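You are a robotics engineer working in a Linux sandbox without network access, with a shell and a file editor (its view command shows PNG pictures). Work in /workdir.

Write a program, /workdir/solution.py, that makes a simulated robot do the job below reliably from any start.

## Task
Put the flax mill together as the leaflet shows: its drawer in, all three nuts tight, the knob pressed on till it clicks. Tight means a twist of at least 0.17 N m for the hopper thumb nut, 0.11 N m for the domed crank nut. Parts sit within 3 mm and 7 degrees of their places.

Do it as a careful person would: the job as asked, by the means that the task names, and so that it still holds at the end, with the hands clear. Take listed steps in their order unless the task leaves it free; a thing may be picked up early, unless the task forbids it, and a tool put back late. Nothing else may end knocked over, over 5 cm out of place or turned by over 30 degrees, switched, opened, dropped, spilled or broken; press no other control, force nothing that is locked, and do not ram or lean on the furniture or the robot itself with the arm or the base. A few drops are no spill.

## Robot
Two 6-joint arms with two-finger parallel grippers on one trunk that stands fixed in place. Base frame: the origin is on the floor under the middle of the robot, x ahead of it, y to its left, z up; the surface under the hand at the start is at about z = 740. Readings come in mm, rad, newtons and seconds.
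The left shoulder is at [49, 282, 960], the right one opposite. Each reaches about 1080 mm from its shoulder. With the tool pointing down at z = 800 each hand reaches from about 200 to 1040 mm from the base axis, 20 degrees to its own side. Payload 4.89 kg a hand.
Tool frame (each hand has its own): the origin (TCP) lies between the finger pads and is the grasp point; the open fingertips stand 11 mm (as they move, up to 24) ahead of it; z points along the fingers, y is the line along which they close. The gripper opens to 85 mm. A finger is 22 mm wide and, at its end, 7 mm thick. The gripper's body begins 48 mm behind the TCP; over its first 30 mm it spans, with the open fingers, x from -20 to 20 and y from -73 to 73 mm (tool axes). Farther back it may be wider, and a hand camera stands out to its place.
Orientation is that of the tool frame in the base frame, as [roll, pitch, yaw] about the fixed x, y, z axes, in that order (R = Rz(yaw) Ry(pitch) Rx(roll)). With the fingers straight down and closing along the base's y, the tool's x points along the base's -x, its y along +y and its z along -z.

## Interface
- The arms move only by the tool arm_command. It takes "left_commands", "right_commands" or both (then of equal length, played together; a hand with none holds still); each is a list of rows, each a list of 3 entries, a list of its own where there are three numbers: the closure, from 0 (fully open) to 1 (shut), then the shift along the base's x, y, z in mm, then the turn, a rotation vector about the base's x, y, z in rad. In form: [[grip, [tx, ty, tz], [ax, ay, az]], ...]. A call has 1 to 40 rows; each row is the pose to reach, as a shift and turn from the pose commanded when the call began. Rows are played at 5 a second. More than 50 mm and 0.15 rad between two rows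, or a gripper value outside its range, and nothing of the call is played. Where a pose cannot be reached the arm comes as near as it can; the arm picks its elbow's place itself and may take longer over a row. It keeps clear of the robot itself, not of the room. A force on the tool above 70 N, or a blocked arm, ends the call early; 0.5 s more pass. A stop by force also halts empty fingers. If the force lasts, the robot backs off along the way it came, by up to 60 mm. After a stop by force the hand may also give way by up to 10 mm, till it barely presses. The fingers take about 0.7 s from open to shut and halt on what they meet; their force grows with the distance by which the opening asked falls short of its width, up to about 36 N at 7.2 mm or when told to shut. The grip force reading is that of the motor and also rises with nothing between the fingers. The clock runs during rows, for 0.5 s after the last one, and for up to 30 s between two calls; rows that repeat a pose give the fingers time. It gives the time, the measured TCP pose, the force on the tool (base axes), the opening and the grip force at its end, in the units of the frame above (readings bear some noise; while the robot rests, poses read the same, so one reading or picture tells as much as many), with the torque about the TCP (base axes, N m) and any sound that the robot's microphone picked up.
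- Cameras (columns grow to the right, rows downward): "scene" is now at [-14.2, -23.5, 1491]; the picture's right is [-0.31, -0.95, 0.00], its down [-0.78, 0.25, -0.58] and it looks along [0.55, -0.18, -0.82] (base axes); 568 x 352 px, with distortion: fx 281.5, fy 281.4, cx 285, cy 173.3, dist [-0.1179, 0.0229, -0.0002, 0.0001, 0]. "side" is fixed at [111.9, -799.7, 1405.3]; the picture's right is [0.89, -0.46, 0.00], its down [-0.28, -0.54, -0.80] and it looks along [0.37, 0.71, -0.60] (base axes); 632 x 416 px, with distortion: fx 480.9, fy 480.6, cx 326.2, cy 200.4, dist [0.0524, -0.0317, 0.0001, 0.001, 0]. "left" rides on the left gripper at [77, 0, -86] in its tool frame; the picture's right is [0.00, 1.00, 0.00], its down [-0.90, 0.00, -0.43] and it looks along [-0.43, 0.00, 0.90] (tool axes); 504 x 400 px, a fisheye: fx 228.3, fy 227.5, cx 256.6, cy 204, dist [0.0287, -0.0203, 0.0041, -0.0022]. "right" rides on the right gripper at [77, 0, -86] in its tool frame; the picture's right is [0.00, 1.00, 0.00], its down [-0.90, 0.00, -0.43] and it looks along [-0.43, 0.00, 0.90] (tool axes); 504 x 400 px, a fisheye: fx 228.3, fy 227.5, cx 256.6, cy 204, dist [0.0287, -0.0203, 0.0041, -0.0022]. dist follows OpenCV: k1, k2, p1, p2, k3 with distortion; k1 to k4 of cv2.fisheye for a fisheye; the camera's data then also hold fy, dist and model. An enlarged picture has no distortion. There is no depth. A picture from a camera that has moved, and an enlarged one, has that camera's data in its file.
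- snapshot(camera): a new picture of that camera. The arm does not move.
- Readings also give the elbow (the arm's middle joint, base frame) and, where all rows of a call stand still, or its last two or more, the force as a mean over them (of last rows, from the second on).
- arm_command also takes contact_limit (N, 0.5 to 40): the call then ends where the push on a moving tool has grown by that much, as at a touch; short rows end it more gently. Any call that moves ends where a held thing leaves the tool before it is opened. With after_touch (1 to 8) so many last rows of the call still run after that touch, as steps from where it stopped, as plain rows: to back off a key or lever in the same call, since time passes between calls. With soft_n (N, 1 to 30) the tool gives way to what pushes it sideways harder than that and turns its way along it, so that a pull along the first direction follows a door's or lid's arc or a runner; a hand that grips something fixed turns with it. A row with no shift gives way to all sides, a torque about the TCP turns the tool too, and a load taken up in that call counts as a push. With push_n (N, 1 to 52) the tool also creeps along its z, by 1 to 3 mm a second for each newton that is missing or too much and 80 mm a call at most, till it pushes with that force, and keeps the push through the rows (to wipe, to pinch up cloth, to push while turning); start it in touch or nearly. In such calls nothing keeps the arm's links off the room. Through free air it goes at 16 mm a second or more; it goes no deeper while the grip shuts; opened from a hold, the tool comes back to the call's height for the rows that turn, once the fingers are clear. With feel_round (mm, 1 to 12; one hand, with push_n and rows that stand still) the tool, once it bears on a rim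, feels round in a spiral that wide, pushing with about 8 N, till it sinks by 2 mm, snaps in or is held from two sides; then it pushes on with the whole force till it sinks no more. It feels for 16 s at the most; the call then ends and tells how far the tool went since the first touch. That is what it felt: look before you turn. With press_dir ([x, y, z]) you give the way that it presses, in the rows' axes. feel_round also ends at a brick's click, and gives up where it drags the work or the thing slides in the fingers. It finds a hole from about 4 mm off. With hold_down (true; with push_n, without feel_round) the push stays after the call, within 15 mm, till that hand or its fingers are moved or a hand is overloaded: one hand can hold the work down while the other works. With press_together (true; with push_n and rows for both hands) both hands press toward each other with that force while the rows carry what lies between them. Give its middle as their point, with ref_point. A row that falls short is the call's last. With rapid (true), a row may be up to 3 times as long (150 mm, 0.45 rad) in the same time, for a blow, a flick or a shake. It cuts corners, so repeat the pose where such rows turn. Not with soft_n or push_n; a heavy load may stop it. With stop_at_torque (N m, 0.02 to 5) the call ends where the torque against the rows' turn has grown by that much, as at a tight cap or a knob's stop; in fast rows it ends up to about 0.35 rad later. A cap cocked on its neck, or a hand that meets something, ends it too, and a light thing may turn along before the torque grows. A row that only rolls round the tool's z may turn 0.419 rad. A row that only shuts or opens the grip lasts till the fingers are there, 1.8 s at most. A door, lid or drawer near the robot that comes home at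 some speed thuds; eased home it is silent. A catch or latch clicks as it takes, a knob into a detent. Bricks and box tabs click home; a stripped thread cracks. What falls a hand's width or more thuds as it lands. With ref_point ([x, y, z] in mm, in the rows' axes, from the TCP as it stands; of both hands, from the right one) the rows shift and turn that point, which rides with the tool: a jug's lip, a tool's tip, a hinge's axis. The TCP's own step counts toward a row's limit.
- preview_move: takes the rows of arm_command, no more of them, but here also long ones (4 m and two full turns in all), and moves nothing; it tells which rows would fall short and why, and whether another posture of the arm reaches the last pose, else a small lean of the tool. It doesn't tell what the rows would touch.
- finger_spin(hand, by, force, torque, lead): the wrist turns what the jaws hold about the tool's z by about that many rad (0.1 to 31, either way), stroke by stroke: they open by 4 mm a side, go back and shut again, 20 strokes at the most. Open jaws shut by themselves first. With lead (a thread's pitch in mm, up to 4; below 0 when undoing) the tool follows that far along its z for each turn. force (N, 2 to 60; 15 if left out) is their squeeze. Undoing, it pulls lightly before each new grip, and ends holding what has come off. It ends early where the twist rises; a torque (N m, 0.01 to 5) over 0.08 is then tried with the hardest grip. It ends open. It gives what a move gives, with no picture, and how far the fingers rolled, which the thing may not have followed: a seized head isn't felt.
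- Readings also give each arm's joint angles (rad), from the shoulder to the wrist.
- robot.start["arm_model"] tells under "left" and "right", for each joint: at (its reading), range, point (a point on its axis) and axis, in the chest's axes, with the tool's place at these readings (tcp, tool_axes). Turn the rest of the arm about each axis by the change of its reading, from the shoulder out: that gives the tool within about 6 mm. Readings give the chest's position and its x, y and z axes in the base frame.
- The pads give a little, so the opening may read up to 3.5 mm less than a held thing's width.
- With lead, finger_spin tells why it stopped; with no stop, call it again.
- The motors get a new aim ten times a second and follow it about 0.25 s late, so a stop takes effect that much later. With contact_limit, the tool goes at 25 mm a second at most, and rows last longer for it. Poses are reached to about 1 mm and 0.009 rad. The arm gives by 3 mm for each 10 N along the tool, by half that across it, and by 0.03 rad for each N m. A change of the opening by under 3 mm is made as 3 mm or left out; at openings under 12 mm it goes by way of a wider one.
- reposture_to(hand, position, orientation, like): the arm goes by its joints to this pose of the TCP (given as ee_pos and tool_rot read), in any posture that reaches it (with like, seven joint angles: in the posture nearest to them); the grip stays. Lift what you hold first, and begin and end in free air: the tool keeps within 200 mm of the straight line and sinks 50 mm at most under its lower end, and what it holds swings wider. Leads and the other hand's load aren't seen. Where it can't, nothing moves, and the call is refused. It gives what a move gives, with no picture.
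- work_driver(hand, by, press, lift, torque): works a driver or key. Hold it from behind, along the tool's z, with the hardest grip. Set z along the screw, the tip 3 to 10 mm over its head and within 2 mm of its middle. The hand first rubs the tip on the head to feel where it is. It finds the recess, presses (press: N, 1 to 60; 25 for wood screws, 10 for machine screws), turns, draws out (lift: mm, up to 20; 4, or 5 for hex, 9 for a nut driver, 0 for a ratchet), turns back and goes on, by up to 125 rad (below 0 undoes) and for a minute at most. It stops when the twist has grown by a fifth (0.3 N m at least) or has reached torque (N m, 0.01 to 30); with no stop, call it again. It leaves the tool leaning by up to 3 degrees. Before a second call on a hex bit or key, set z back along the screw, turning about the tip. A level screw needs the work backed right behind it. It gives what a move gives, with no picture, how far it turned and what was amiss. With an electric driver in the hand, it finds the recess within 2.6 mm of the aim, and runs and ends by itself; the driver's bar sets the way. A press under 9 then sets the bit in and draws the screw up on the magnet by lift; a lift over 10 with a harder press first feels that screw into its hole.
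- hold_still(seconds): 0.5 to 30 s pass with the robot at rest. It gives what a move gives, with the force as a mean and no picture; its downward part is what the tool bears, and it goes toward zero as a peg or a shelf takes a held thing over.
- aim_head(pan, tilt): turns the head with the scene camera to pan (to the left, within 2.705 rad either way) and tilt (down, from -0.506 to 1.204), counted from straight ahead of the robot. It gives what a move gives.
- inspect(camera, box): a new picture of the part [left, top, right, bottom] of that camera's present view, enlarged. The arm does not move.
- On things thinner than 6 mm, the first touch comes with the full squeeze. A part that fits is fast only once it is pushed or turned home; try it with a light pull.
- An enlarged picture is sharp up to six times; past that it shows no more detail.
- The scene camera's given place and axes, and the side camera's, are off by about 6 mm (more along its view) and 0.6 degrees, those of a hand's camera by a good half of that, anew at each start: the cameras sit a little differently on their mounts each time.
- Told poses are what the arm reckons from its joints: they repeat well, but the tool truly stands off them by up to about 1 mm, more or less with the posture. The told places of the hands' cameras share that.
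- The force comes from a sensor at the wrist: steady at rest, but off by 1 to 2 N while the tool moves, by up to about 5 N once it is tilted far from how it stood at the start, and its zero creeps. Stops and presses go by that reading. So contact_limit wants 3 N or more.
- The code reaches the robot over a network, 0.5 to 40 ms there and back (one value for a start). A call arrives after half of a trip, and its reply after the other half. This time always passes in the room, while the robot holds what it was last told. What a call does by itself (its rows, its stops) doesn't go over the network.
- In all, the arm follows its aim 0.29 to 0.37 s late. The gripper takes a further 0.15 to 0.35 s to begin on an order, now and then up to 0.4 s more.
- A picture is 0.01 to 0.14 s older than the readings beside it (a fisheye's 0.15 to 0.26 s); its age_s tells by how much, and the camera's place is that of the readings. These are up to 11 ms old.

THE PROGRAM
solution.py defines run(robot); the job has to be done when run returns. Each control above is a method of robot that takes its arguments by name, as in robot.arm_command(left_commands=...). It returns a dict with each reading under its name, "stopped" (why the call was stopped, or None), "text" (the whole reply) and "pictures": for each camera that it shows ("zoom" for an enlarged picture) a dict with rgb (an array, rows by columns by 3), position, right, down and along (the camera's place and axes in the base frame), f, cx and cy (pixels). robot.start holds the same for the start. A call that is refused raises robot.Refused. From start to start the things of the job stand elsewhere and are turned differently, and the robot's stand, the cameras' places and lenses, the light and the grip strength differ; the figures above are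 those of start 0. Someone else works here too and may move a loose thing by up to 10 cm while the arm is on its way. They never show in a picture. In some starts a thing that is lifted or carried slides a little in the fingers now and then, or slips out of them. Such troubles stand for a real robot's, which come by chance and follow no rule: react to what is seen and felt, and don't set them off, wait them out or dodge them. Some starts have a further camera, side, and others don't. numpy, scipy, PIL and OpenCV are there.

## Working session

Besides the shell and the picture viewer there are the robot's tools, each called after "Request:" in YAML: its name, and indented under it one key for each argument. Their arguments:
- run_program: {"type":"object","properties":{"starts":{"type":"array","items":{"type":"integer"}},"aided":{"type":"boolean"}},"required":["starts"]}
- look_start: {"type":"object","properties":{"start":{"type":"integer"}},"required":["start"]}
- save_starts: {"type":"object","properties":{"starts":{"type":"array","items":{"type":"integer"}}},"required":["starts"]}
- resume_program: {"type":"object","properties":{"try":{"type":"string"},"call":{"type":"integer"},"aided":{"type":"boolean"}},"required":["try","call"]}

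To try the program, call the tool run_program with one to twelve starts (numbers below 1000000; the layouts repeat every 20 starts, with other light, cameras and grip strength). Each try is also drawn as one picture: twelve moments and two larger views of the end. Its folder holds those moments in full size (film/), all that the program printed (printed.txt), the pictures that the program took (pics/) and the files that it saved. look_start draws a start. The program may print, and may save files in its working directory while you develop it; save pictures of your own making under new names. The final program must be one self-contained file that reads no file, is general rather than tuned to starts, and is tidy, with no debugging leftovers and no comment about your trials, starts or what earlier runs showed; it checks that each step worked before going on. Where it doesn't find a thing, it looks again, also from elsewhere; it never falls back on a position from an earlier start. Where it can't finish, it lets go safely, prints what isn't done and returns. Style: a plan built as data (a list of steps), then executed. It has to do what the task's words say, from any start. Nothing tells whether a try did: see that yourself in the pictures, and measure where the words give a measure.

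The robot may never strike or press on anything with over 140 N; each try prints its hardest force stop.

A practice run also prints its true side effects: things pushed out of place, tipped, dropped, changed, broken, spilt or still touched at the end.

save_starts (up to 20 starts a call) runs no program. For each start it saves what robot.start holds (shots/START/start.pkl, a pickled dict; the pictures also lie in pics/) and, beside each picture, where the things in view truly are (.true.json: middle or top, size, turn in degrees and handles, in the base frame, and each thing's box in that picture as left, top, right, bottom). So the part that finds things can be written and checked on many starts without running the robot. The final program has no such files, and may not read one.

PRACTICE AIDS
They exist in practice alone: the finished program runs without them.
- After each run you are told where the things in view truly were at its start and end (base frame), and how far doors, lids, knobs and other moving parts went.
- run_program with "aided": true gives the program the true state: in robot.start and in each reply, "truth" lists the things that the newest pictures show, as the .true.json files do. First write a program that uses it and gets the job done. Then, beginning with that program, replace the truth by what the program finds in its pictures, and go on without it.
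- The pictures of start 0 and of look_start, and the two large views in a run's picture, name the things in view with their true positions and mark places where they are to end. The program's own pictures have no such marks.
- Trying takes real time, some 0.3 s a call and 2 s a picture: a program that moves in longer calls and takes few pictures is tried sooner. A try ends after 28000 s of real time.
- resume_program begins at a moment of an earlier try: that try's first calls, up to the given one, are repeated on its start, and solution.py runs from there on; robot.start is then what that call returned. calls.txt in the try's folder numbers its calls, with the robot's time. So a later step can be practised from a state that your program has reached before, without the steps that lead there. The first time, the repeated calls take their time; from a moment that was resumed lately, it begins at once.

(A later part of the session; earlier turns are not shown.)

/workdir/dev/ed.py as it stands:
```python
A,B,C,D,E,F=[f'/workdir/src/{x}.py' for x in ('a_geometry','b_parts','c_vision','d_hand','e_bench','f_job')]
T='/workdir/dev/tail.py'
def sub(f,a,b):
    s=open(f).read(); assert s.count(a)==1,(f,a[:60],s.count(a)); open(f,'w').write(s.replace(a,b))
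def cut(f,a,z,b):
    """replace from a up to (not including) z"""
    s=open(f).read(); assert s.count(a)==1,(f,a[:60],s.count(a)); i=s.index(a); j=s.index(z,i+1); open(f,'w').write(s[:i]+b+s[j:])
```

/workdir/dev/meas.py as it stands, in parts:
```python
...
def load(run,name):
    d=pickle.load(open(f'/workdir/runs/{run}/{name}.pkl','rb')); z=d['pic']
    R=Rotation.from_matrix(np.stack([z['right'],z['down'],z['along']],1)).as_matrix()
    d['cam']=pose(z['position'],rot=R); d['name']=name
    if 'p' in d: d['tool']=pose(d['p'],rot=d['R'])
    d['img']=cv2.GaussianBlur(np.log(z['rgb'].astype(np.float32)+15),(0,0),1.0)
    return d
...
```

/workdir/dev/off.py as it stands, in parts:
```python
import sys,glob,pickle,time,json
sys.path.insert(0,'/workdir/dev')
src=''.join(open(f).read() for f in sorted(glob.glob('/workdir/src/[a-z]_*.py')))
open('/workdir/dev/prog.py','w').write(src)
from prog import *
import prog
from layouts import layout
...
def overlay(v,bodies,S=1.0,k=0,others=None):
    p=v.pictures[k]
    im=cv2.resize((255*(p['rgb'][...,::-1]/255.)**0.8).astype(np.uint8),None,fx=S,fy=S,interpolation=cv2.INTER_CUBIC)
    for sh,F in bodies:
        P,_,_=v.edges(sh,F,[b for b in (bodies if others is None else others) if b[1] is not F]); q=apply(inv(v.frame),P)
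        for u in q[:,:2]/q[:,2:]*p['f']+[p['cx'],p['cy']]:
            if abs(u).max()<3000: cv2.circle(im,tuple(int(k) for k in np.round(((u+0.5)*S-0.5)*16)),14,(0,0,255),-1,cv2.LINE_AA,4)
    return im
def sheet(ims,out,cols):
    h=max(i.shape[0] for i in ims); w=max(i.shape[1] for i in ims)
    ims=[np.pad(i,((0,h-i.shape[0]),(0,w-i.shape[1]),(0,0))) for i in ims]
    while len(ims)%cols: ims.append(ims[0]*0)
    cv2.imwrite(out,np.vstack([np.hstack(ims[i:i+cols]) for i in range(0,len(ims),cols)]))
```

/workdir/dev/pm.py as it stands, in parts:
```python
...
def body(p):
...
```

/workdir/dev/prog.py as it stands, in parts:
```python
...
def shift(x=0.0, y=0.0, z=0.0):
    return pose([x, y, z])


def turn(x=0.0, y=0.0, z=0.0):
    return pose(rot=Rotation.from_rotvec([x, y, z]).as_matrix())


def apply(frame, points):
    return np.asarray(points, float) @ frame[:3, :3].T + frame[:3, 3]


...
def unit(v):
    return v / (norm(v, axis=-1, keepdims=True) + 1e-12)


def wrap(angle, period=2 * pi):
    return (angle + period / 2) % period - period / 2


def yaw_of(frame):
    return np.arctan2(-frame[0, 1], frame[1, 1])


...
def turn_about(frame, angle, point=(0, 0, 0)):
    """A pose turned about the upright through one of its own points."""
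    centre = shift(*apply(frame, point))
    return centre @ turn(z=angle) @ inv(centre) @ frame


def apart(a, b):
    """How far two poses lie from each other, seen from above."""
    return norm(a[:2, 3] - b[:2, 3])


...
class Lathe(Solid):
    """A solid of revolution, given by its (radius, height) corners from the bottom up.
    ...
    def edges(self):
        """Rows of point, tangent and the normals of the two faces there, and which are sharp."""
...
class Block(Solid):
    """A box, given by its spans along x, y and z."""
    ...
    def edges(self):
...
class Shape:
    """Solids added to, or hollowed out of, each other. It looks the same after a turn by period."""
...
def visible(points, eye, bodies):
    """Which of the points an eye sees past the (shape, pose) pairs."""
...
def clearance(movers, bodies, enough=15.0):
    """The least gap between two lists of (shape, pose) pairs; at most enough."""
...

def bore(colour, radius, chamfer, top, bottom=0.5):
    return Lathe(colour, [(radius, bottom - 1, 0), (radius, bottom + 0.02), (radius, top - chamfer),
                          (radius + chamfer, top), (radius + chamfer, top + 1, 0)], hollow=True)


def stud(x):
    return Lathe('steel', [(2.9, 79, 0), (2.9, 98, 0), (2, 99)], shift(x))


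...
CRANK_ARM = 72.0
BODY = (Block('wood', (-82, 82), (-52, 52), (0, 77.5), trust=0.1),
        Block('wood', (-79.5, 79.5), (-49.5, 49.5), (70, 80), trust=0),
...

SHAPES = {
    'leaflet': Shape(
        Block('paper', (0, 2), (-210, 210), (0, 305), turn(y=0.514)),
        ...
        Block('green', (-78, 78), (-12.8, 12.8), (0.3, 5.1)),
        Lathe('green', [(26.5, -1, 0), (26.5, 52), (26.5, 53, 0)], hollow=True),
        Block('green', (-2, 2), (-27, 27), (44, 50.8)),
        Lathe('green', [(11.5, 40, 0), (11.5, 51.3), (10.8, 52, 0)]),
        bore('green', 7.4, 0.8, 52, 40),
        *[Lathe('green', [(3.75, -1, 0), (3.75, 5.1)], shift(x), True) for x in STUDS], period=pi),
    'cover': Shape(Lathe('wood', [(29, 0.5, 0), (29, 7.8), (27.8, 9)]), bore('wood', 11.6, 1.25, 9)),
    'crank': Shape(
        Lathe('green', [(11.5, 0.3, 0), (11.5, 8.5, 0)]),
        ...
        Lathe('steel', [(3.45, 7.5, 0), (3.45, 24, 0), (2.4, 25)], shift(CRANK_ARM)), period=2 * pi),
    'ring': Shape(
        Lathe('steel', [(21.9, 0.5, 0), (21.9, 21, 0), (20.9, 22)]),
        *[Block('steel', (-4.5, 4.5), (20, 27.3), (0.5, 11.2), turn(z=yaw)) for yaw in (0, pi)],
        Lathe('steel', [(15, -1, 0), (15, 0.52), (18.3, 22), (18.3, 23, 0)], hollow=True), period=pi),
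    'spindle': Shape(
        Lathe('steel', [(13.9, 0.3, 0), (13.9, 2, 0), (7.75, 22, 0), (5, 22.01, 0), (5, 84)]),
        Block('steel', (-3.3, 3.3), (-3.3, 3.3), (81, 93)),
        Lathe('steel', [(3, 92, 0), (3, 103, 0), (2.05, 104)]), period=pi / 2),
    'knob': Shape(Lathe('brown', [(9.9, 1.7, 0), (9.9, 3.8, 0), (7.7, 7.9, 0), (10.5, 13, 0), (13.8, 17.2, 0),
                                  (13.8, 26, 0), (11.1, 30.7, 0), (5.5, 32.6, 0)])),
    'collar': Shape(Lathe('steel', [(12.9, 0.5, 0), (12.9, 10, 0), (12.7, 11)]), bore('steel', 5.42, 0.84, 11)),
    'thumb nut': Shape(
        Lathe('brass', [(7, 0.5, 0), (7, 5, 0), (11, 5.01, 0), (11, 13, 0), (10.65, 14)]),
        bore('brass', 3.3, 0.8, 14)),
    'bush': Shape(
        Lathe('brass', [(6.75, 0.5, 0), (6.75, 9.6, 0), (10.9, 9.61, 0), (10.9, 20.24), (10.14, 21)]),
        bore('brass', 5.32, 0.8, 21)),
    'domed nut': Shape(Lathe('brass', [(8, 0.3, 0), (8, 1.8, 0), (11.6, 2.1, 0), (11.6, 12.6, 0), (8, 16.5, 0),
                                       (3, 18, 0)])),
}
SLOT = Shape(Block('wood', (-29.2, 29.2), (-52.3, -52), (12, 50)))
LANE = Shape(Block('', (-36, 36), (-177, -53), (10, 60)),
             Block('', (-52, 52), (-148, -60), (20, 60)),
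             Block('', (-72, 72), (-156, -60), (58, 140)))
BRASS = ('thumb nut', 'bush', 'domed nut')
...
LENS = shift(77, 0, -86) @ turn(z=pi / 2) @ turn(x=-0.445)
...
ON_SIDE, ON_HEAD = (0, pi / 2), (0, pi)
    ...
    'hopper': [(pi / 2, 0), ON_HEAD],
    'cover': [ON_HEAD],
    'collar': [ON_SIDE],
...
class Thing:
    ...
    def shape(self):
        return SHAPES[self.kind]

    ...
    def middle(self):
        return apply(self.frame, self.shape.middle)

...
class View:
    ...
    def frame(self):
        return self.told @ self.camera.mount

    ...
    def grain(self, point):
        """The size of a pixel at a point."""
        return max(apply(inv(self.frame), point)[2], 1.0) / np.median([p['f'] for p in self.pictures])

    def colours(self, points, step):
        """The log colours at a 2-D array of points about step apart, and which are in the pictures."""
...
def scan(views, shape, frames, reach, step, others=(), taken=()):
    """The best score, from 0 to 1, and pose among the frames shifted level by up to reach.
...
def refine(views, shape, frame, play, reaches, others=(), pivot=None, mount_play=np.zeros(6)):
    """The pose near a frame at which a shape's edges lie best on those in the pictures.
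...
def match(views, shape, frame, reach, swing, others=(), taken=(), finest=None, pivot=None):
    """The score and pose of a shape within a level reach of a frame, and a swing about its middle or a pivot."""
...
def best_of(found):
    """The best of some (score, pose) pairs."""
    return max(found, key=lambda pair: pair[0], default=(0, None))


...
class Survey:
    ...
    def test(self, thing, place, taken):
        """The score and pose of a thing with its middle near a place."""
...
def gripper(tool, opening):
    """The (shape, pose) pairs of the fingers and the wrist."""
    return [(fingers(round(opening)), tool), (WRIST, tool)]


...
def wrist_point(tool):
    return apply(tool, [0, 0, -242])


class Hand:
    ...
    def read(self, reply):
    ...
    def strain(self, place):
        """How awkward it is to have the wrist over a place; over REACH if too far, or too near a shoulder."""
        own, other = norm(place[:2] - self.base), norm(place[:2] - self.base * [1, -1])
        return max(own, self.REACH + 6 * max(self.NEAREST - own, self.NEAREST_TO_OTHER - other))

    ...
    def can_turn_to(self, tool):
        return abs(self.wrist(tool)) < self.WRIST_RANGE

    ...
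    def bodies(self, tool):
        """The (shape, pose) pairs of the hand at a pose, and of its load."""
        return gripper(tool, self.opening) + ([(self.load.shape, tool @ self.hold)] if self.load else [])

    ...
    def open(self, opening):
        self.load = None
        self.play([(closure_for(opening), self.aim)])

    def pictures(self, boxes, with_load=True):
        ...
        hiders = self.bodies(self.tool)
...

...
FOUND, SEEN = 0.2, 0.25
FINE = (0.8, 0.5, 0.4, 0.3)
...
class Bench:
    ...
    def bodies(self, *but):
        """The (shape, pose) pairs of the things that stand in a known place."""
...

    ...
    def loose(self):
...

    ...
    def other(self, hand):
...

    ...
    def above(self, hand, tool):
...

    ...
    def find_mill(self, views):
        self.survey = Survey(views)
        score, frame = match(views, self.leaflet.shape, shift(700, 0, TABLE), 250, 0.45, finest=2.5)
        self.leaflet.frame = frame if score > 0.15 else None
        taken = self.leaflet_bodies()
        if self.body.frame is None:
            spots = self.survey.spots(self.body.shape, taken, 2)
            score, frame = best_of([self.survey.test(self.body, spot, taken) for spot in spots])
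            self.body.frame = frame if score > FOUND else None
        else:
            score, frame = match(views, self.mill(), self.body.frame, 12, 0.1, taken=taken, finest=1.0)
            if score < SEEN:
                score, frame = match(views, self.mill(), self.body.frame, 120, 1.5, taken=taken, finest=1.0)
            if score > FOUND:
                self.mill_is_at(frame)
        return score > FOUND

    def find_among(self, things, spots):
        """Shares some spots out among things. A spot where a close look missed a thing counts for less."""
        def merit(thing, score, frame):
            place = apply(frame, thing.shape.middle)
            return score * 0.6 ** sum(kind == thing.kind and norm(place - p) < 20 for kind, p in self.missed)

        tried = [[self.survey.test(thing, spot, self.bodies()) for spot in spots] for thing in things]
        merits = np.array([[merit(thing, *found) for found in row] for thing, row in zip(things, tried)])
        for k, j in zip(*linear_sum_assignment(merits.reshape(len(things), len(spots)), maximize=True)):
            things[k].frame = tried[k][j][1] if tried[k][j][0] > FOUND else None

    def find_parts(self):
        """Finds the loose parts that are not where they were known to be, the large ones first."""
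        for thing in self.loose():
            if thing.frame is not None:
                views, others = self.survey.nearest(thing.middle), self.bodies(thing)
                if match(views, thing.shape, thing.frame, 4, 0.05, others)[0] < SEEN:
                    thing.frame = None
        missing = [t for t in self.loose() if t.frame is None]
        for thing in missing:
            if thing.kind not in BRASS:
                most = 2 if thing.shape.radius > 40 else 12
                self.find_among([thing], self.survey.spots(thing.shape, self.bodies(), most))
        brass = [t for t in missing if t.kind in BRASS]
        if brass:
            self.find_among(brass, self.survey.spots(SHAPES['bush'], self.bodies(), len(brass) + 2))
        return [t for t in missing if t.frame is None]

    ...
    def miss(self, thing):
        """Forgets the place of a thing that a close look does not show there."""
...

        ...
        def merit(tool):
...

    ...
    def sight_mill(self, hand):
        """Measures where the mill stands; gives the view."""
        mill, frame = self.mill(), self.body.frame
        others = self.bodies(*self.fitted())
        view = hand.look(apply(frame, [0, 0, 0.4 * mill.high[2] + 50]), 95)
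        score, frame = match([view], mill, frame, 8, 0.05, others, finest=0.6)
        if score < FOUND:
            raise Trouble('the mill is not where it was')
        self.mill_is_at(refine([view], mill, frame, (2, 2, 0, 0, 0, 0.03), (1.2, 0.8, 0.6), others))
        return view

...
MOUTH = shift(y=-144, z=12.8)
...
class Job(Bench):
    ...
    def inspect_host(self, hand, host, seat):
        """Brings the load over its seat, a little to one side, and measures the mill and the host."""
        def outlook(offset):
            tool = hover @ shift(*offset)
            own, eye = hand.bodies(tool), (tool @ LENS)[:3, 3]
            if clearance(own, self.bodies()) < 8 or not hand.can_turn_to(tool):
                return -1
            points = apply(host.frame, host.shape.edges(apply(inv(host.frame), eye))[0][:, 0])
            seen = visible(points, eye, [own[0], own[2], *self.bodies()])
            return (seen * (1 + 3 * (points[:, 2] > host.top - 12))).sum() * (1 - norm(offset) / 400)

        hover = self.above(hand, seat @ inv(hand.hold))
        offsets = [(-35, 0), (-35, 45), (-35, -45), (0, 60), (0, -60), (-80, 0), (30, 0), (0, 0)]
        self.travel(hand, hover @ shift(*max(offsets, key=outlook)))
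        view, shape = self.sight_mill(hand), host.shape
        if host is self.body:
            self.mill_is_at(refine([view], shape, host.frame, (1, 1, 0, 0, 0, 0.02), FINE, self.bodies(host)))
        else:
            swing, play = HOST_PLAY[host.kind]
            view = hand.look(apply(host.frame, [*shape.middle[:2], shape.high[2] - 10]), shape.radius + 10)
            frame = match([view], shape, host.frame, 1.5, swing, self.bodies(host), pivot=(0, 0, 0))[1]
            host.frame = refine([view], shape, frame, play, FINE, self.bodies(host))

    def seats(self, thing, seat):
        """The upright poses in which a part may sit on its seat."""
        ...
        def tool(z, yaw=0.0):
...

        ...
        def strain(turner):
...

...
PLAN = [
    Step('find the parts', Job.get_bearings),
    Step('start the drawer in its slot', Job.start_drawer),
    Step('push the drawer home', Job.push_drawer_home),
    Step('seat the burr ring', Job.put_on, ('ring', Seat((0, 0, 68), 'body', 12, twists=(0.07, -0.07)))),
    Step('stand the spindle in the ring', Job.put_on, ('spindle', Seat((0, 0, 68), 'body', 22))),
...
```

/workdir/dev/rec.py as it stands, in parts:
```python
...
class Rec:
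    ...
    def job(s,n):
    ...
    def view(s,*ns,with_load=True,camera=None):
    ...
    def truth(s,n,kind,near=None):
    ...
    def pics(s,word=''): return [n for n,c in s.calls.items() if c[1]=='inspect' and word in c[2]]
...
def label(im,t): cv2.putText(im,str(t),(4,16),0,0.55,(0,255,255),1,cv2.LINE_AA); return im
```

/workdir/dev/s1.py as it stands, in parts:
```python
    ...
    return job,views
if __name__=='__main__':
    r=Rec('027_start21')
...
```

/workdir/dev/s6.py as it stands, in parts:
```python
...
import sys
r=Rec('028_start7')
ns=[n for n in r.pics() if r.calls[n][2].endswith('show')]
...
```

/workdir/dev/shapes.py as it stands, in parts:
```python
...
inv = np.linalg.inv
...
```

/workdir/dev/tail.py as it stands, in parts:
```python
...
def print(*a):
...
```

View /workdir/pics/s6.png

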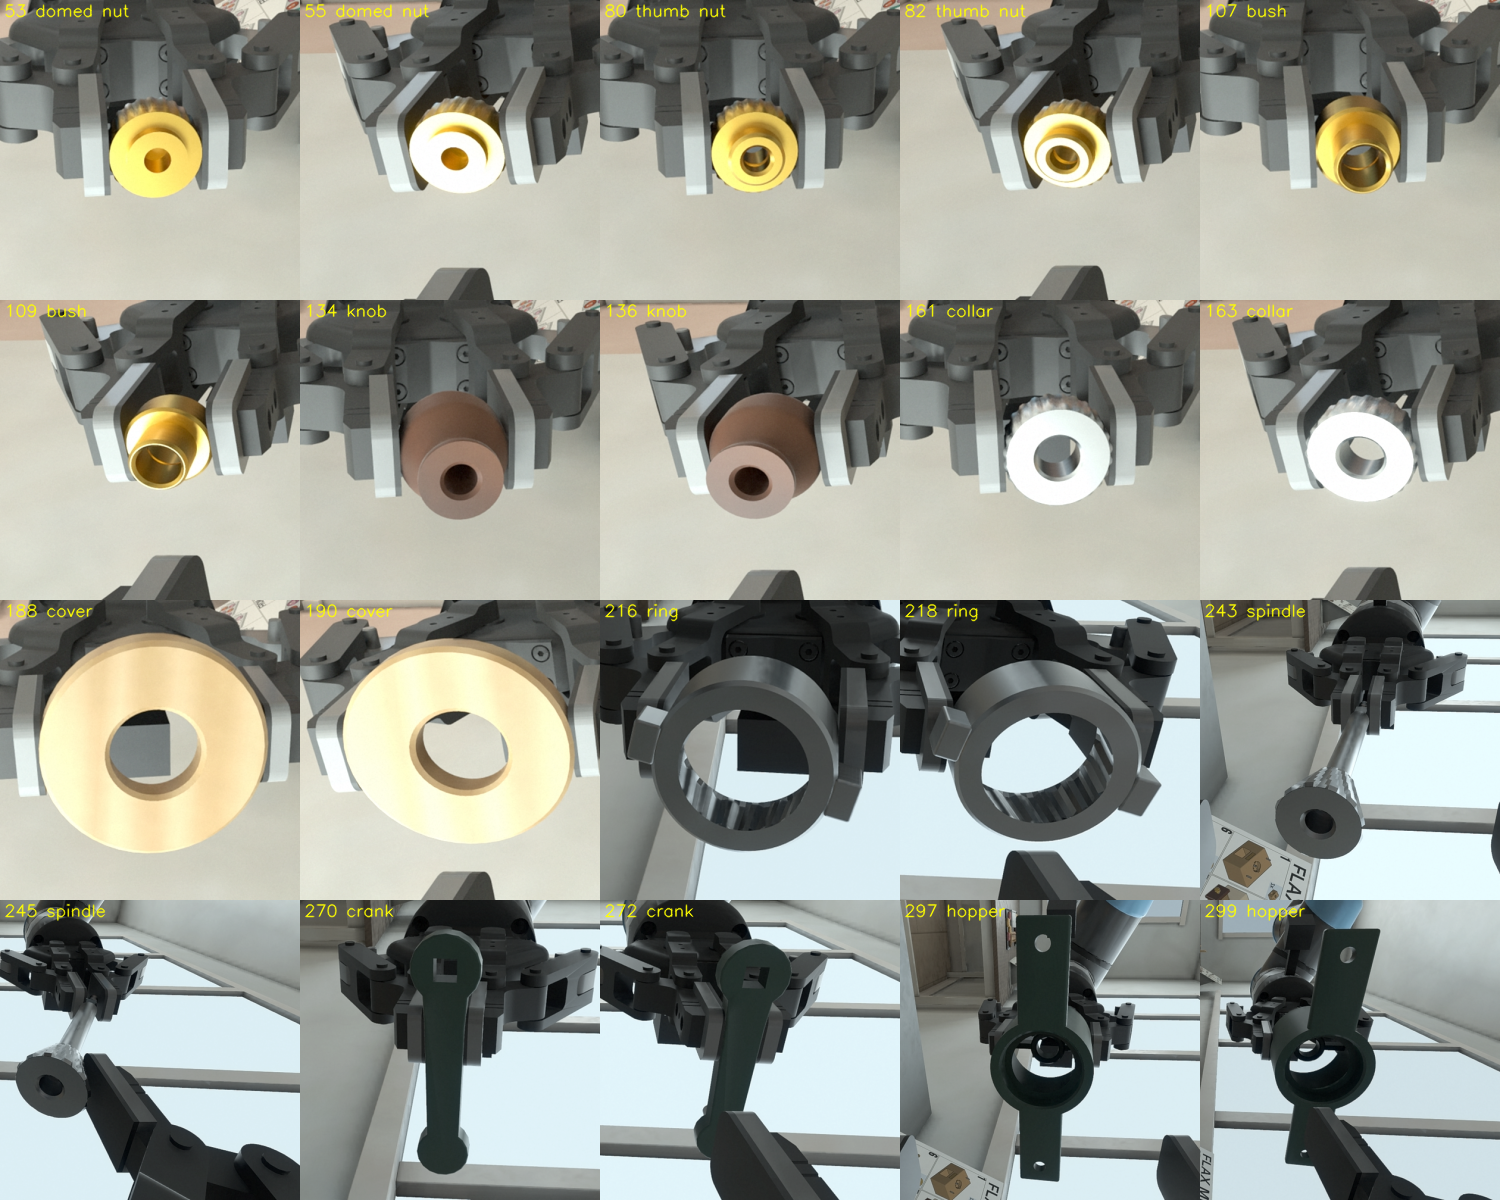

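```bash
cd /workdir/dev; cat > s7.py <<'EOF'
from rec import *
import sys
r=Rec('028_start7')
def corners_map(views,frames,R,Z):
    """mean edge strength across circles (r,z), best over the views' common evidence"""
    out=np.ones((len(Z),len(R)))
    a=np.linspace(0,2*pi,120,endpoint=False)
    for v,F in zip(views,frames):
        m=[]
        for z in Z:
            P=np.stack([np.outer(np.cos(a),R),np.outer(np.sin(a),R),np.full((len(a),len(R)),z)],-1)
            c,_=v.colours(apply(F,P),0.1)
            g=norm(np.gradient(c,axis=1),axis=2)
            m.append((g/(g+0.03)).mean(0))
        out=out*np.array(m)
    return out**(1/len(views))
if __name__=='__main__':
    ns=[n for n in r.pics() if r.calls[n][2].endswith('show')]
    ims=[]
    for i in range(0,len(ns),3):
        vs=[r.view(n) for n in ns[i:i+3]]; job=vs[0].job; t=job.other(vs[0].hand).load
        if t.kind not in sys.argv[1:]: continue
        for v in vs[:2]:
            F=t.frame
            grid=[F@shift(x,y) for x in np.arange(-4,4.1,0.4) for y in np.arange(-4,4.1,0.4)]
            def sc(G):
                P,Tg,o=v.edges(t.shape,G,[]) if False else (apply(G,P0),T0@G[:3,:3].T,None)
                n=unit(np.cross(Tg,P-v.eye)); c,_=v.colours(P[:,None]+np.array([-.25,.25])[:,None]*n[:,None],0.2)
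                g=norm(c[:,0]-c[:,1],axis=1); return (g/(g+0.1)).mean()
            P0,T0,_=v.edges(t.shape,F,gripper(job.other(v.hand).tool,job.other(v.hand).opening)[:1]); P0=apply(inv(F),P0); T0=T0@F[:3,:3]
            F=max(grid,key=sc)
            oth=gripper(job.other(v.hand).tool,job.other(v.hand).opening)[:1]
            F=refine([v],t.shape,F,(1,1,1,0.01,0.01,0.01),FINE,oth)
            im=overlay(v,[(t.shape,F)],S=1.6,others=oth)
            q=apply(inv(v.frame),apply(F,[0,0,t.shape.middle[2]*0.5])); p=v.pictures[0]; u=((q[:2]/q[2]*p['f']+[p['cx'],p['cy']])*1.6).astype(int); h=int((t.shape.radius+4)/q[2]*p['f']*1.6)
            im=im[max(0,u[1]-h):u[1]+h,max(0,u[0]-h):u[0]+h]
            ims.append(label(cv2.resize(im,(370,370),interpolation=cv2.INTER_AREA),'%d %s'%(v.n,t.kind)))
    sheet(ims,'/workdir/pics/s7.png',4)
EOF
cat > e.py <<'EOF'
from ed import *
cut(B,"def bore(","def stud(",'''def bore(colour, radius, chamfer, top):
    """A hole right through a part, with a chamfer at both ends."""
    wide = radius + chamfer
    return Lathe(colour, [(wide, -1, 0), (wide, 0.02), (radius, chamfer), (radius, top - chamfer), (wide, top),
                          (wide, top + 1, 0)], hollow=True)


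def socket(colour, radius, depth):
    """A blind hole in a part's underside."""
    return Lathe(colour, [(radius, -1, 0), (radius, 0.32), (radius, depth, 0)], hollow=True)


''')
sub(B,"bore('green', 7.4, 0.8, 52, 40),","Lathe('green', [(7.4, 39, 0), (7.4, 51.2), (8.2, 52), (8.2, 53, 0)], hollow=True),")
cut(B,"    'cover': Shape(","    'crank': Shape(","""    'cover': Shape(Lathe('wood', [(27.8, 0), (29, 1.2), (29, 7.8), (27.8, 9)]), bore('wood', 11.6, 1.25, 9)),
""")
cut(B,"    'knob': Shape(","SLOT =","""    'knob': Shape(
        Lathe('brown', [(9.5, 0.3), (9.9, 1.7, 0), (9.9, 3.8, 0), (7.7, 7.9, 0), (10.5, 13, 0), (13.8, 17.2, 0),
                        (13.8, 26, 0), (11.1, 30.7, 0), (5.5, 32.6, 0)]),
        socket('brown', 4.4, 16)),
    'collar': Shape(Lathe('steel', [(12.7, 0), (12.9, 1, 0), (12.9, 10, 0), (12.7, 11)]), bore('steel', 5.42, 0.84, 11)),
    'thumb nut': Shape(
        Lathe('brass', [(6.2, 0), (7, 0.8), (7, 5), (11, 5.01), (11, 13, 0), (10.65, 14)]),
        bore('brass', 3.3, 0.8, 14)),
    'bush': Shape(
        Lathe('brass', [(6.75, 0), (6.75, 9.6), (10.9, 9.61), (10.9, 20.24), (10.14, 21)]),
        bore('brass', 5.32, 0.8, 21)),
    'domed nut': Shape(
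        Lathe('brass', [(7, 0.3), (7, 3.5), (11.3, 3.51), (11.6, 4.5, 0), (11.6, 12.6, 0), (8, 16.5, 0), (3, 18, 0)]),
        socket('brass', 3.3, 10)),
}
""")
EOF
cp -r ../src ../src_v6_before; python3 e.py; python3 s7.py 'domed nut' 'thumb nut' bush knob collar cover
```

```text
(no output)
```

View /workdir/pics/s7.png

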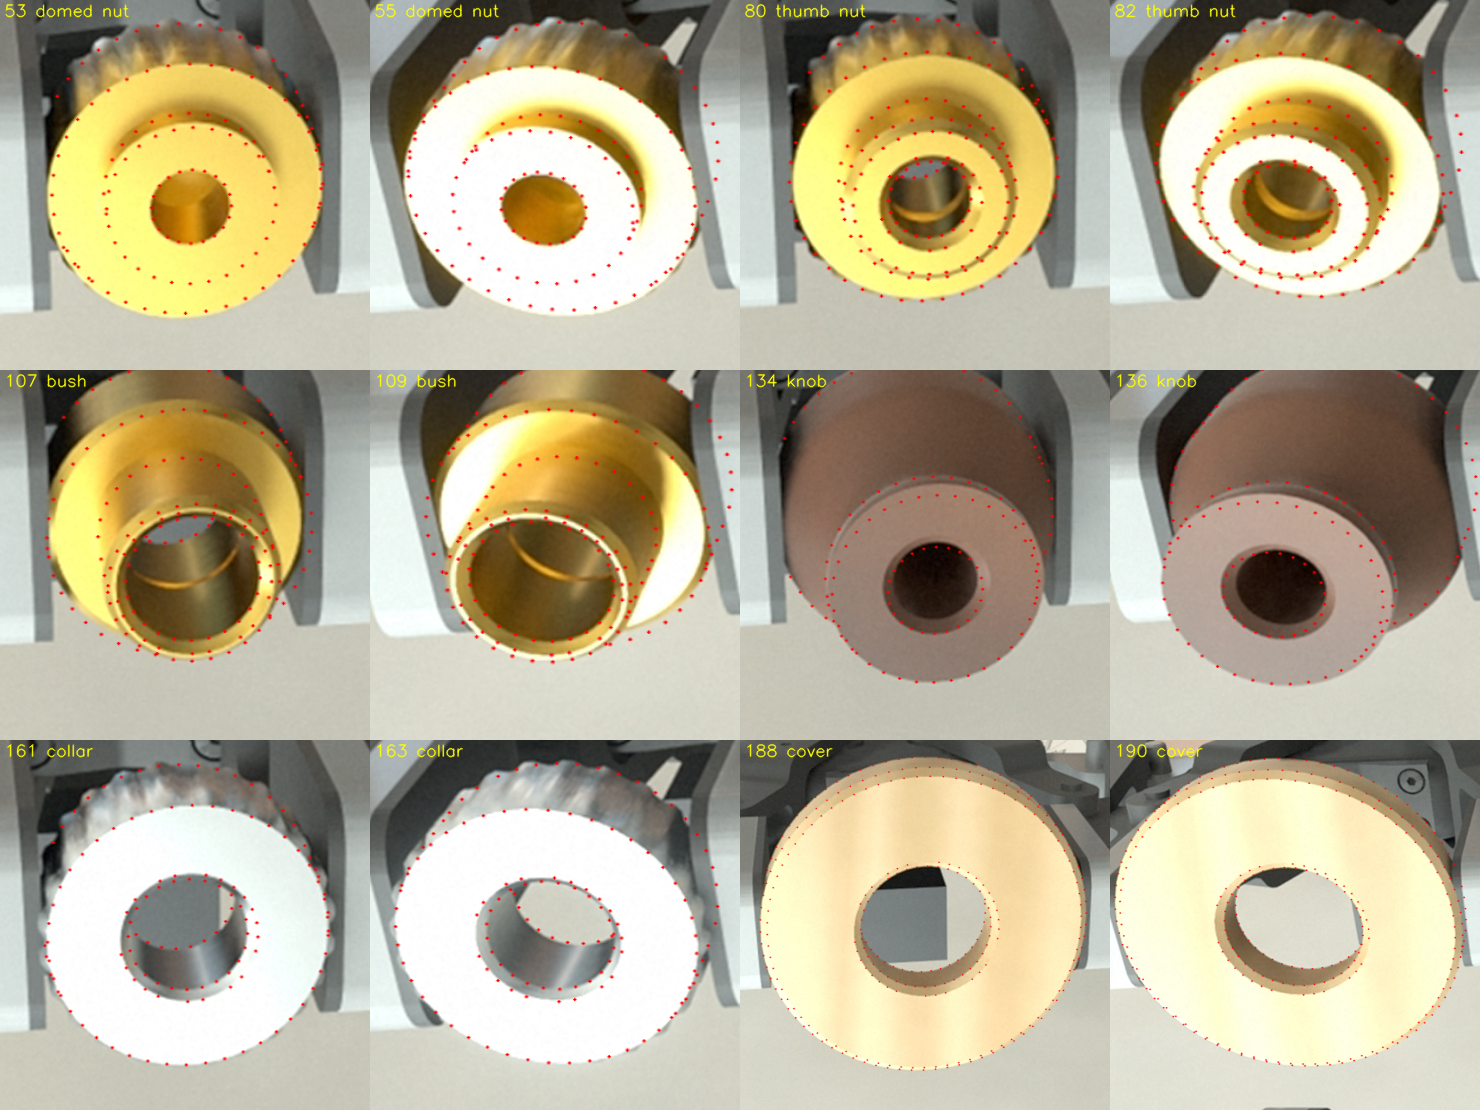

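```bash
cd /workdir/dev; cat > e.py <<'EOF'
from ed import *
sub(B,"[(7, 0.3), (7, 3.5), (11.3, 3.51), (11.6, 4.5, 0),","[(7.3, 0.3), (7.3, 3), (11.5, 3.01), (11.6, 4, 0),")
sub(B,"[(9.5, 0.3), (9.9, 1.7, 0), (9.9, 3.8, 0),","[(9.9, 0.3), (9.9, 3.8, 0),")
sub(B,"socket('brown', 4.4, 16)","socket('brown', 4.8, 16)")
sub(B,"'cover': [ON_HEAD],","'cover': [],")
sub(B,"""        Lathe('steel', [(13.9, 0.3, 0), (13.9, 2, 0), (7.75, 22, 0), (5, 22.01, 0), (5, 84)]),
""","""        Lathe('steel', [(13.9, 0.3), (13.9, 2, 0), (7.75, 22, 0), (5, 22.01, 0), (5, 84)]),
        socket('steel', 4.8, 10),
""")
sub(B,"[(21.9, 0.5, 0), (21.9, 21, 0), (20.9, 22)]","[(20.9, 0.3), (21.9, 1, 0), (21.9, 21, 0), (20.9, 22)]")
sub(B,"[(15, -1, 0), (15, 0.52), (18.3, 22)","[(15, -1, 0), (15, 0.32), (18.3, 22)")
sub(B,"[(26.5, -1, 0), (26.5, 52), (26.5, 53, 0)]","[(22.8, -1, 0), (22.8, 0.32), (22.8, 10, 0), (26.5, 16, 0), (26.5, 52), (26.5, 53, 0)]")
EOF
python3 e.py; python3 s7.py ring spindle crank hopper
```

```text
(no output)
```

View /workdir/pics/s7.png

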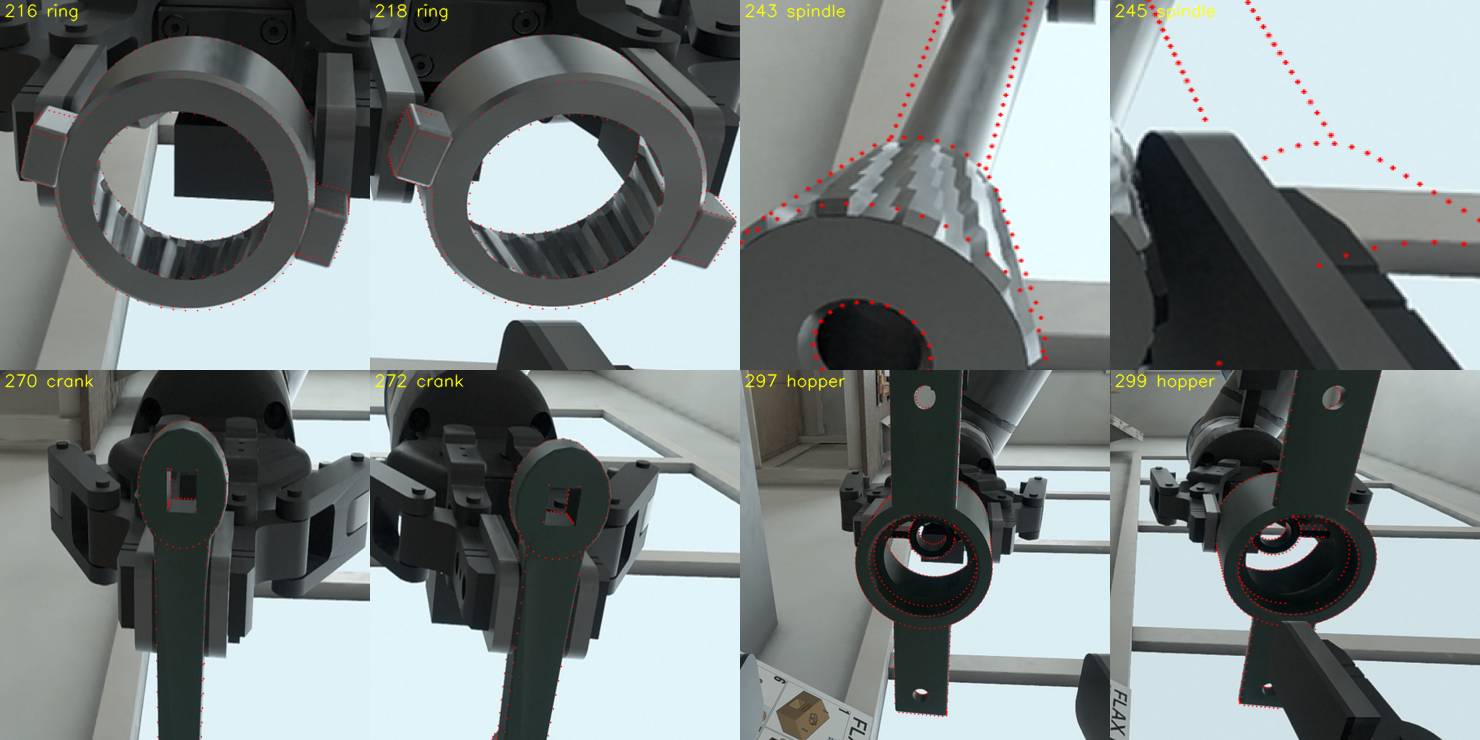

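```bash
cd /workdir/dev; nproc; free -g | head -2; sed -i "s#glob.glob('/workdir/src/\[a-z\]_\*.py')#glob.glob('/workdir/'+os.environ.get('SRC','src')+'/[a-z]_*.py')#; s#^import sys,glob,pickle,time,json#import sys,glob,pickle,time,json,os,types#" off.py; python3 - <<'EOF'
s=open('/workdir/dev/off.py').read()
s=s.replace("""open('/workdir/dev/prog.py','w').write(src)
from prog import *
import prog""","""prog=types.ModuleType('prog'); sys.modules['prog']=prog
exec(compile(src,'prog','exec'),prog.__dict__)
from prog import *""")
open('/workdir/dev/off.py','w').write(s)
EOF
cat > g1.py <<'EOF'
"""regression of upright matches on recorded sight pictures; writes /tmp/g1_<SRC>.pkl"""
from rec import *
from multiprocessing import Pool
def one(run):
    r=Rec(run); out={}
    for n in r.pics('sight'):
        if not r.calls[n][2].endswith('pick>sight'): continue
        v=r.view(n); job=v.job
        ray=v.frame[:3,2]
        t=min([t for t in job.loose() if t.frame is not None],key=lambda t:norm(np.cross(t.middle-v.eye,ray)))
        T=r.truth(n,t.kind,t.frame)
        if T is None or apart(T,t.frame)>8: continue
        s,F=match([v],t.shape,t.frame,5,0.1 if t.kind not in('ring','spindle') else pi,job.bodies(t))
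        F=refine([v],t.shape,F,(2,2,0,0,0,0.1*bool(t.shape.period)),FINE,job.bodies(t))
        out[run,n]=(t.kind,s,(F-T)[:2,3],wrap(yaw_of(F)-yaw_of(T),t.shape.period) if t.shape.period else 0,norm(v.eye-t.middle))
    return out
if __name__=='__main__':
    cv2.setNumThreads(1)
    runs=[os.path.basename(d) for d in sorted(glob.glob('/workdir/runs/027_*'))]
    out={}
    for o in Pool(4).map(one,runs): out.update(o)
    pickle.dump(out,open('/tmp/g1_%s.pkl'%os.environ.get('SRC','src'),'wb'))
EOF
export OMP_NUM_THREADS=1 OPENBLAS_NUM_THREADS=1; time SRC=src_v6_before python3 g1.py; python3 g1.py; cat > g2.py <<'EOF'
import pickle,numpy as np
a=pickle.load(open('/tmp/g1_src_v6_before.pkl','rb')); b=pickle.load(open('/tmp/g1_src.pkl','rb'))
for kind in sorted({v[0] for v in a.values()}):
    ks=[k for k in a if a[k][0]==kind and k in b]
    f=lambda d:'score %.2f min %.2f yawerr max %.0f'%(np.mean([d[k][1] for k in ks]),min(d[k][1] for k in ks),np.degrees(max(abs(d[k][3]) for k in ks)))
    print(kind,len(ks),f(a),'|',f(b),'diff max %.2f'%max(np.linalg.norm(a[k][2]-b[k][2]) for k in ks))
EOF
python3 g2.py
```

```text
2
               total        used        free      shared  buff/cache   available
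Mem:               3           0           3           0           0           3
bush 20 score 0.51 min 0.45 yawerr max 0 | score 0.51 min 0.45 yawerr max 0 diff max 0.04
collar 18 score 0.49 min 0.00 yawerr max 0 | score 0.50 min 0.00 yawerr max 0 diff max 0.12
cover 23 score 0.44 min 0.00 yawerr max 0 | score 0.46 min 0.00 yawerr max 0 diff max 1.61
crank 26 score 0.38 min 0.00 yawerr max 10 | score 0.38 min 0.00 yawerr max 10 diff max 0.00
domed nut 29 score 0.38 min 0.00 yawerr max 0 | score 0.38 min 0.00 yawerr max 0 diff max 4.05
drawer 29 score 0.45 min 0.40 yawerr max 1 | score 0.45 min 0.40 yawerr max 1 diff max 0.00
hopper 25 score 0.48 min 0.42 yawerr max 1 | score 0.47 min 0.41 yawerr max 1 diff max 0.04
knob 23 score 0.54 min 0.00 yawerr max 0 | score 0.53 min 0.00 yawerr max 0 diff max 0.49
ring 24 score 0.44 min 0.37 yawerr max 79 | score 0.44 min 0.36 yawerr max 82 diff max 0.58
spindle 20 score 0.40 min 0.33 yawerr max 6 | score 0.40 min 0.33 yawerr max 6 diff max 0.07
thumb nut 36 score 0.47 min 0.41 yawerr max 0 | score 0.47 min 0.41 yawerr max 0 diff max 0.04
real	0m36.073s
user	1m7.596s
sys	0m0.430s
```

```bash
cd /workdir/dev; cat > g3.py <<'EOF'
from rec import *
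from multiprocessing import Pool
def one(run):
    try: r=Rec(run)
    except Exception: return []
    out=[]
    for n in r.pics('sight'):
        if not r.calls[n][2].endswith('pick>sight'): continue
        try: v=r.view(n)
        except Exception: break
        job=v.job
        for kind in ('ring','spindle'):
            t=job.things[kind]
            if t.fitted or t.frame is None or apart(t.frame,v.hand.tool)>45: continue
            T=r.truth(n,kind,t.frame)
            if T is None or apart(T,t.frame)>8: continue
            oth=job.bodies(t); sh=t.shape
            s,F=match([v],sh,t.frame,5,pi,oth)
            e0=np.degrees(wrap(yaw_of(F)-yaw_of(T),sh.period))
            F=refine([v],sh,F,(2,2,0,0,0,0),FINE,oth)
            step=max(0.25,1.2*v.grain(F[:3,3]))
            t0=time.time()
            ys=np.arange(0,sh.period,0.05)
            res=[]
            for shape,o in ((sh,oth),(Shape(*[s for s in sh.solids if isinstance(s,Block)]),oth+[(Shape(*[s for s in sh.solids if not isinstance(s,Block)]),F)])):
                sc=np.array([scan([v],shape,[turn_about(F,y)],step,step,o)[0] for y in ys])
                k=sc.argmax(); far=abs(wrap(ys-ys[k],sh.period))>0.3
                res+=[round(np.degrees(wrap(yaw_of(F)+ys[k]-yaw_of(T),sh.period))),round(sc[k],2),round(sc[far].max(),2)]
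            out.append((kind,run,n,round(norm(v.eye-t.middle)),round(e0),*res))
    return out
if __name__=='__main__':
    cv2.setNumThreads(1)
    runs=[os.path.basename(d) for d in sorted(glob.glob('/workdir/runs/02[1-8]_*'))]
    rows=sorted(sum(Pool(2).map(one,runs),[]))
    for kind in ('ring','spindle'):
        R=np.array([r[3:] for r in rows if r[0]==kind],float)
        print(kind,len(R),'coarse bad',(abs(R[:,1])>8).sum(),'whole bad',(abs(R[:,2])>8).sum(),'min margin',(R[:,3]/R[:,4]).min(),'blocks bad',(abs(R[:,5])>8).sum(),'min margin',np.sort(R[:,6]/R[:,7])[:4])
        for r in rows:
            if r[0]==kind and max(abs(r[4]),abs(r[5]),abs(r[8]))>8: print(*r)
EOF
export OMP_NUM_THREADS=1 OPENBLAS_NUM_THREADS=1; time python3 g3.py
```

```text
ring 32 coarse bad 6 whole bad 1 min margin 1.0 blocks bad 0 min margin [1.31 1.44 1.45 1.45]
ring 027_start20 142 139 -82 1 0.39 0.38 1 0.21 0.16
ring 027_start24 116 150 -76 2 0.5 0.47 2 0.4 0.18
ring 027_start25 142 224 24 1 0.41 0.4 1 0.26 0.18
ring 027_start25 145 150 38 1 0.41 0.38 1 0.3 0.18
ring 027_start9 69 150 -61 -1 0.44 0.42 2 0.38 0.21
ring 027_start9 112 151 -46 20 0.42 0.42 0 0.4 0.27
spindle 28 coarse bad 0 whole bad 0 min margin 1.0263157894736843 blocks bad 1 min margin [1.   1.13 1.19 1.22]
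spindle 027_start28 252 172 -2 1 0.39 0.36 27 0.3 0.3
real	1m13.235s
user	2m6.744s
sys	0m0.252s
```

```bash
cd /workdir/dev; cat > e.py <<'EOF'
from ed import *
# ring lugs
sub(B,"""SHAPES = {
""","""RING_WALL = (Lathe('steel', [(20.9, 0.3), (21.9, 1, 0), (21.9, 21, 0), (20.9, 22)]),
             Lathe('steel', [(15, -1, 0), (15, 0.32), (18.3, 22), (18.3, 23, 0)], hollow=True))
RING_LUGS = [Block('steel', (-4.5, 4.5), (20, 27.3), (0.5, 11.2), turn(z=yaw)) for yaw in (0, pi)]

SHAPES = {
""")
cut(B,"    'ring': Shape(","    'spindle': Shape(","    'ring': Shape(*RING_WALL, *RING_LUGS, period=pi),\n")
sub(B,"""BODY = (Block""","""BODY = (Block""")
sub(E,"""        if score < SEEN:
            raise self.miss(thing)
        thing.frame = refine([view]""","""        if score < SEEN:
            raise self.miss(thing)
        if thing.kind == 'ring':
            turns = [turn_about(frame, angle) for angle in np.arange(0, pi, 0.05)]
            frame = scan([view], Shape(*RING_LUGS), turns, 0, 0.3, [*others, (Shape(*RING_WALL), frame)])[1]
        thing.frame = refine([view]""")
# sharing spots out
sub(E,"""        tried = [[self.survey.test(thing, spot, self.bodies()) for spot in spots] for thing in things]
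        merits = np.array([[merit(thing, *found) for found in row] for thing, row in zip(things, tried)])
        for k, j in zip(*linear_sum_assignment(merits.reshape(len(things), len(spots)), maximize=True)):
            things[k].frame = tried[k][j][1] if tried[k][j][0] > FOUND else None
""","""        tried, places = [], []
        for spot in spots:
            found = [self.survey.test(thing, spot, self.bodies()) for thing in things]
            place = np.mean([apply(frame, thing.shape.middle) for thing, (_, frame) in zip(things, found)], 0)
            if len(things) == 1 or all(norm(place - other) > 15 for other in places):
                tried.append(found)
                places.append(place)
        merits = np.array([[merit(thing, *pair) for thing, pair in zip(things, found)] for found in tried])
        for j, k in zip(*linear_sum_assignment(merits.reshape(len(tried), len(things)), maximize=True)):
            things[k].frame = tried[j][k][1] if tried[j][k][0] > FOUND else None
""")
sub(E,"self.bodies(), len(brass) + 2))","self.bodies(), 2 * len(brass) + 1))")
# the mill
sub(E,"""        score, frame = match([view], mill, frame, 8, 0.05, others, finest=0.6)
""","""        score, frame = best_of([match([view], mill, frame, reach, reach / 160, others, finest=0.6) for reach in (1, 8)])
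""")
sub(F,"""        offsets = [(-35, 0), (-35, 45), (-35, -45), (0, 60), (0, -60), (-80, 0), (30, 0), (0, 0)]
""","""        offsets = product((-150, -80, -35, 0, 30), (0, 50, -50, 110, -110))
""")
sub(F,"if clearance(own, self.bodies()) < 8 or not hand.can_turn_to(tool):","if clearance(own, self.bodies()) < 8 or not hand.can_turn_to(tool) or hand.strain(wrist_point(tool)) > most:")
sub(F,"""        hover = self.above(hand, seat @ inv(hand.hold))
""","""        hover = self.above(hand, seat @ inv(hand.hold))
        most = max(hand.REACH, hand.strain(wrist_point(hover)))
""")
EOF
python3 e.py; cat > g4.py <<'EOF'
"""what inspect_host would choose now, and how much it sees"""
from rec import *
class Stop(Exception): pass
for run in [os.path.basename(d) for d in sorted(glob.glob('/workdir/runs/027_*'))]:
    r=Rec(run); out=[]
    for n in r.pics('inspect_host>sight_mill'):
        job=r.job(n); hand=next(h for h in job.hands if h.load)
        if hand.load.kind not in sys.argv[1:]: continue
        if hand.load.kind=='drawer': seat=job.body.frame@shift(y=-4)@MOUTH; host=job.body
        else:
            st=next(s for s in PLAN if s.details and isinstance(s.details[-1],Seat) and job.things[s.details[0]] is hand.load).details[1]
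            seat=min(job.seats(hand.load,st),key=lambda f:abs(wrap(yaw_of(f)-yaw_of(hand.load.frame)))); host=job.things[st.host]
        got=[]
        def tr(h,g): got.append(g); raise Stop
        job.travel=tr; t0=time.time()
        try: job.inspect_host(hand,host,seat)
        except Stop: pass
        def cnt(tool):
            own,eye=hand.bodies(tool),(tool@LENS)[:3,3]
            P=apply(host.frame,host.shape.edges(apply(inv(host.frame),eye))[0][:,0]); s=visible(P,eye,[own[0],own[2],*job.bodies()]); q=apply(inv(tool@LENS),P)
            s&=(abs(np.arctan2(q[:,0],q[:,2]))<0.9)&(abs(np.arctan2(q[:,1],q[:,2]))<0.8)
            return s.sum()
        hov=job.above(hand,seat@inv(hand.hold))
        out.append('%s %d: %s %d -> %s %d (%.1fs)'%(hand.load.kind,n,(inv(hov)@hand.tool)[:2,3].round(),cnt(hand.tool),(inv(hov)@got[0])[:2,3].round(),cnt(got[0]),time.time()-t0))
    print(run[4:],'; '.join(out[:3]))
EOF
python3 g4.py drawer hopper
```

```text
start19 drawer 50: [30.  0.] 47 -> [-150.   50.] 431 (0.3s); hopper 187: [ -0. -59.] 248 -> [  -0. -110.] 307 (0.5s)
start20 drawer 123: [0. 0.] 270 -> [0. 0.] 286 (0.5s); hopper 182: [  0. -60.] 245 -> [ -35. -110.] 325 (0.4s)
start21 drawer 63: [-0.  0.] 257 -> [0. 0.] 264 (0.6s); hopper 121: [-0. 59.] 241 -> [-35. 110.] 324 (0.5s)
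start22 drawer 76: [30. -1.] 45 -> [-150.  -50.] 434 (0.3s); hopper 136: [ -0. -60.] 245 -> [-35. 110.] 324 (0.5s)
start24 drawer 63: [30.  0.] 46 -> [-150.   50.] 431 (0.3s); hopper 156: [-0. 60.] 250 -> [ -35. -110.] 324 (0.5s)
start25 drawer 50: [30.  0.] 49 -> [-150.   50.] 433 (0.3s); drawer 113: [30.  0.] 39 -> [-150.   50.] 430 (0.3s); hopper 263: [ -1. -60.] 241 -> [-35.  50.] 226 (0.3s)
start26 drawer 50: [ 0. -1.] 258 -> [0. 0.] 262 (0.4s); hopper 110: [ 0. 60.] 243 -> [ -35. -110.] 325 (0.5s)
start28 drawer 89: [30. -0.] 42 -> [-150.   50.] 432 (0.3s); drawer 152: [30.  0.] 47 -> [-150.   50.] 432 (0.3s); drawer 215: [30. -1.] 44 -> [-150.   50.] 429 (0.3s)
start30 drawer 62: [30.  1.] 43 -> [-150.  -50.] 435 (0.3s); hopper 121: [ 0. 60.] 245 -> [ -35. -110.] 325 (0.5s)
start9 drawer 50: [30. -0.] 44 -> [-150.  -50.] 433 (0.3s); hopper 234: [  0. -60.] 241 -> [ -35. -110.] 310 (0.4s)
```

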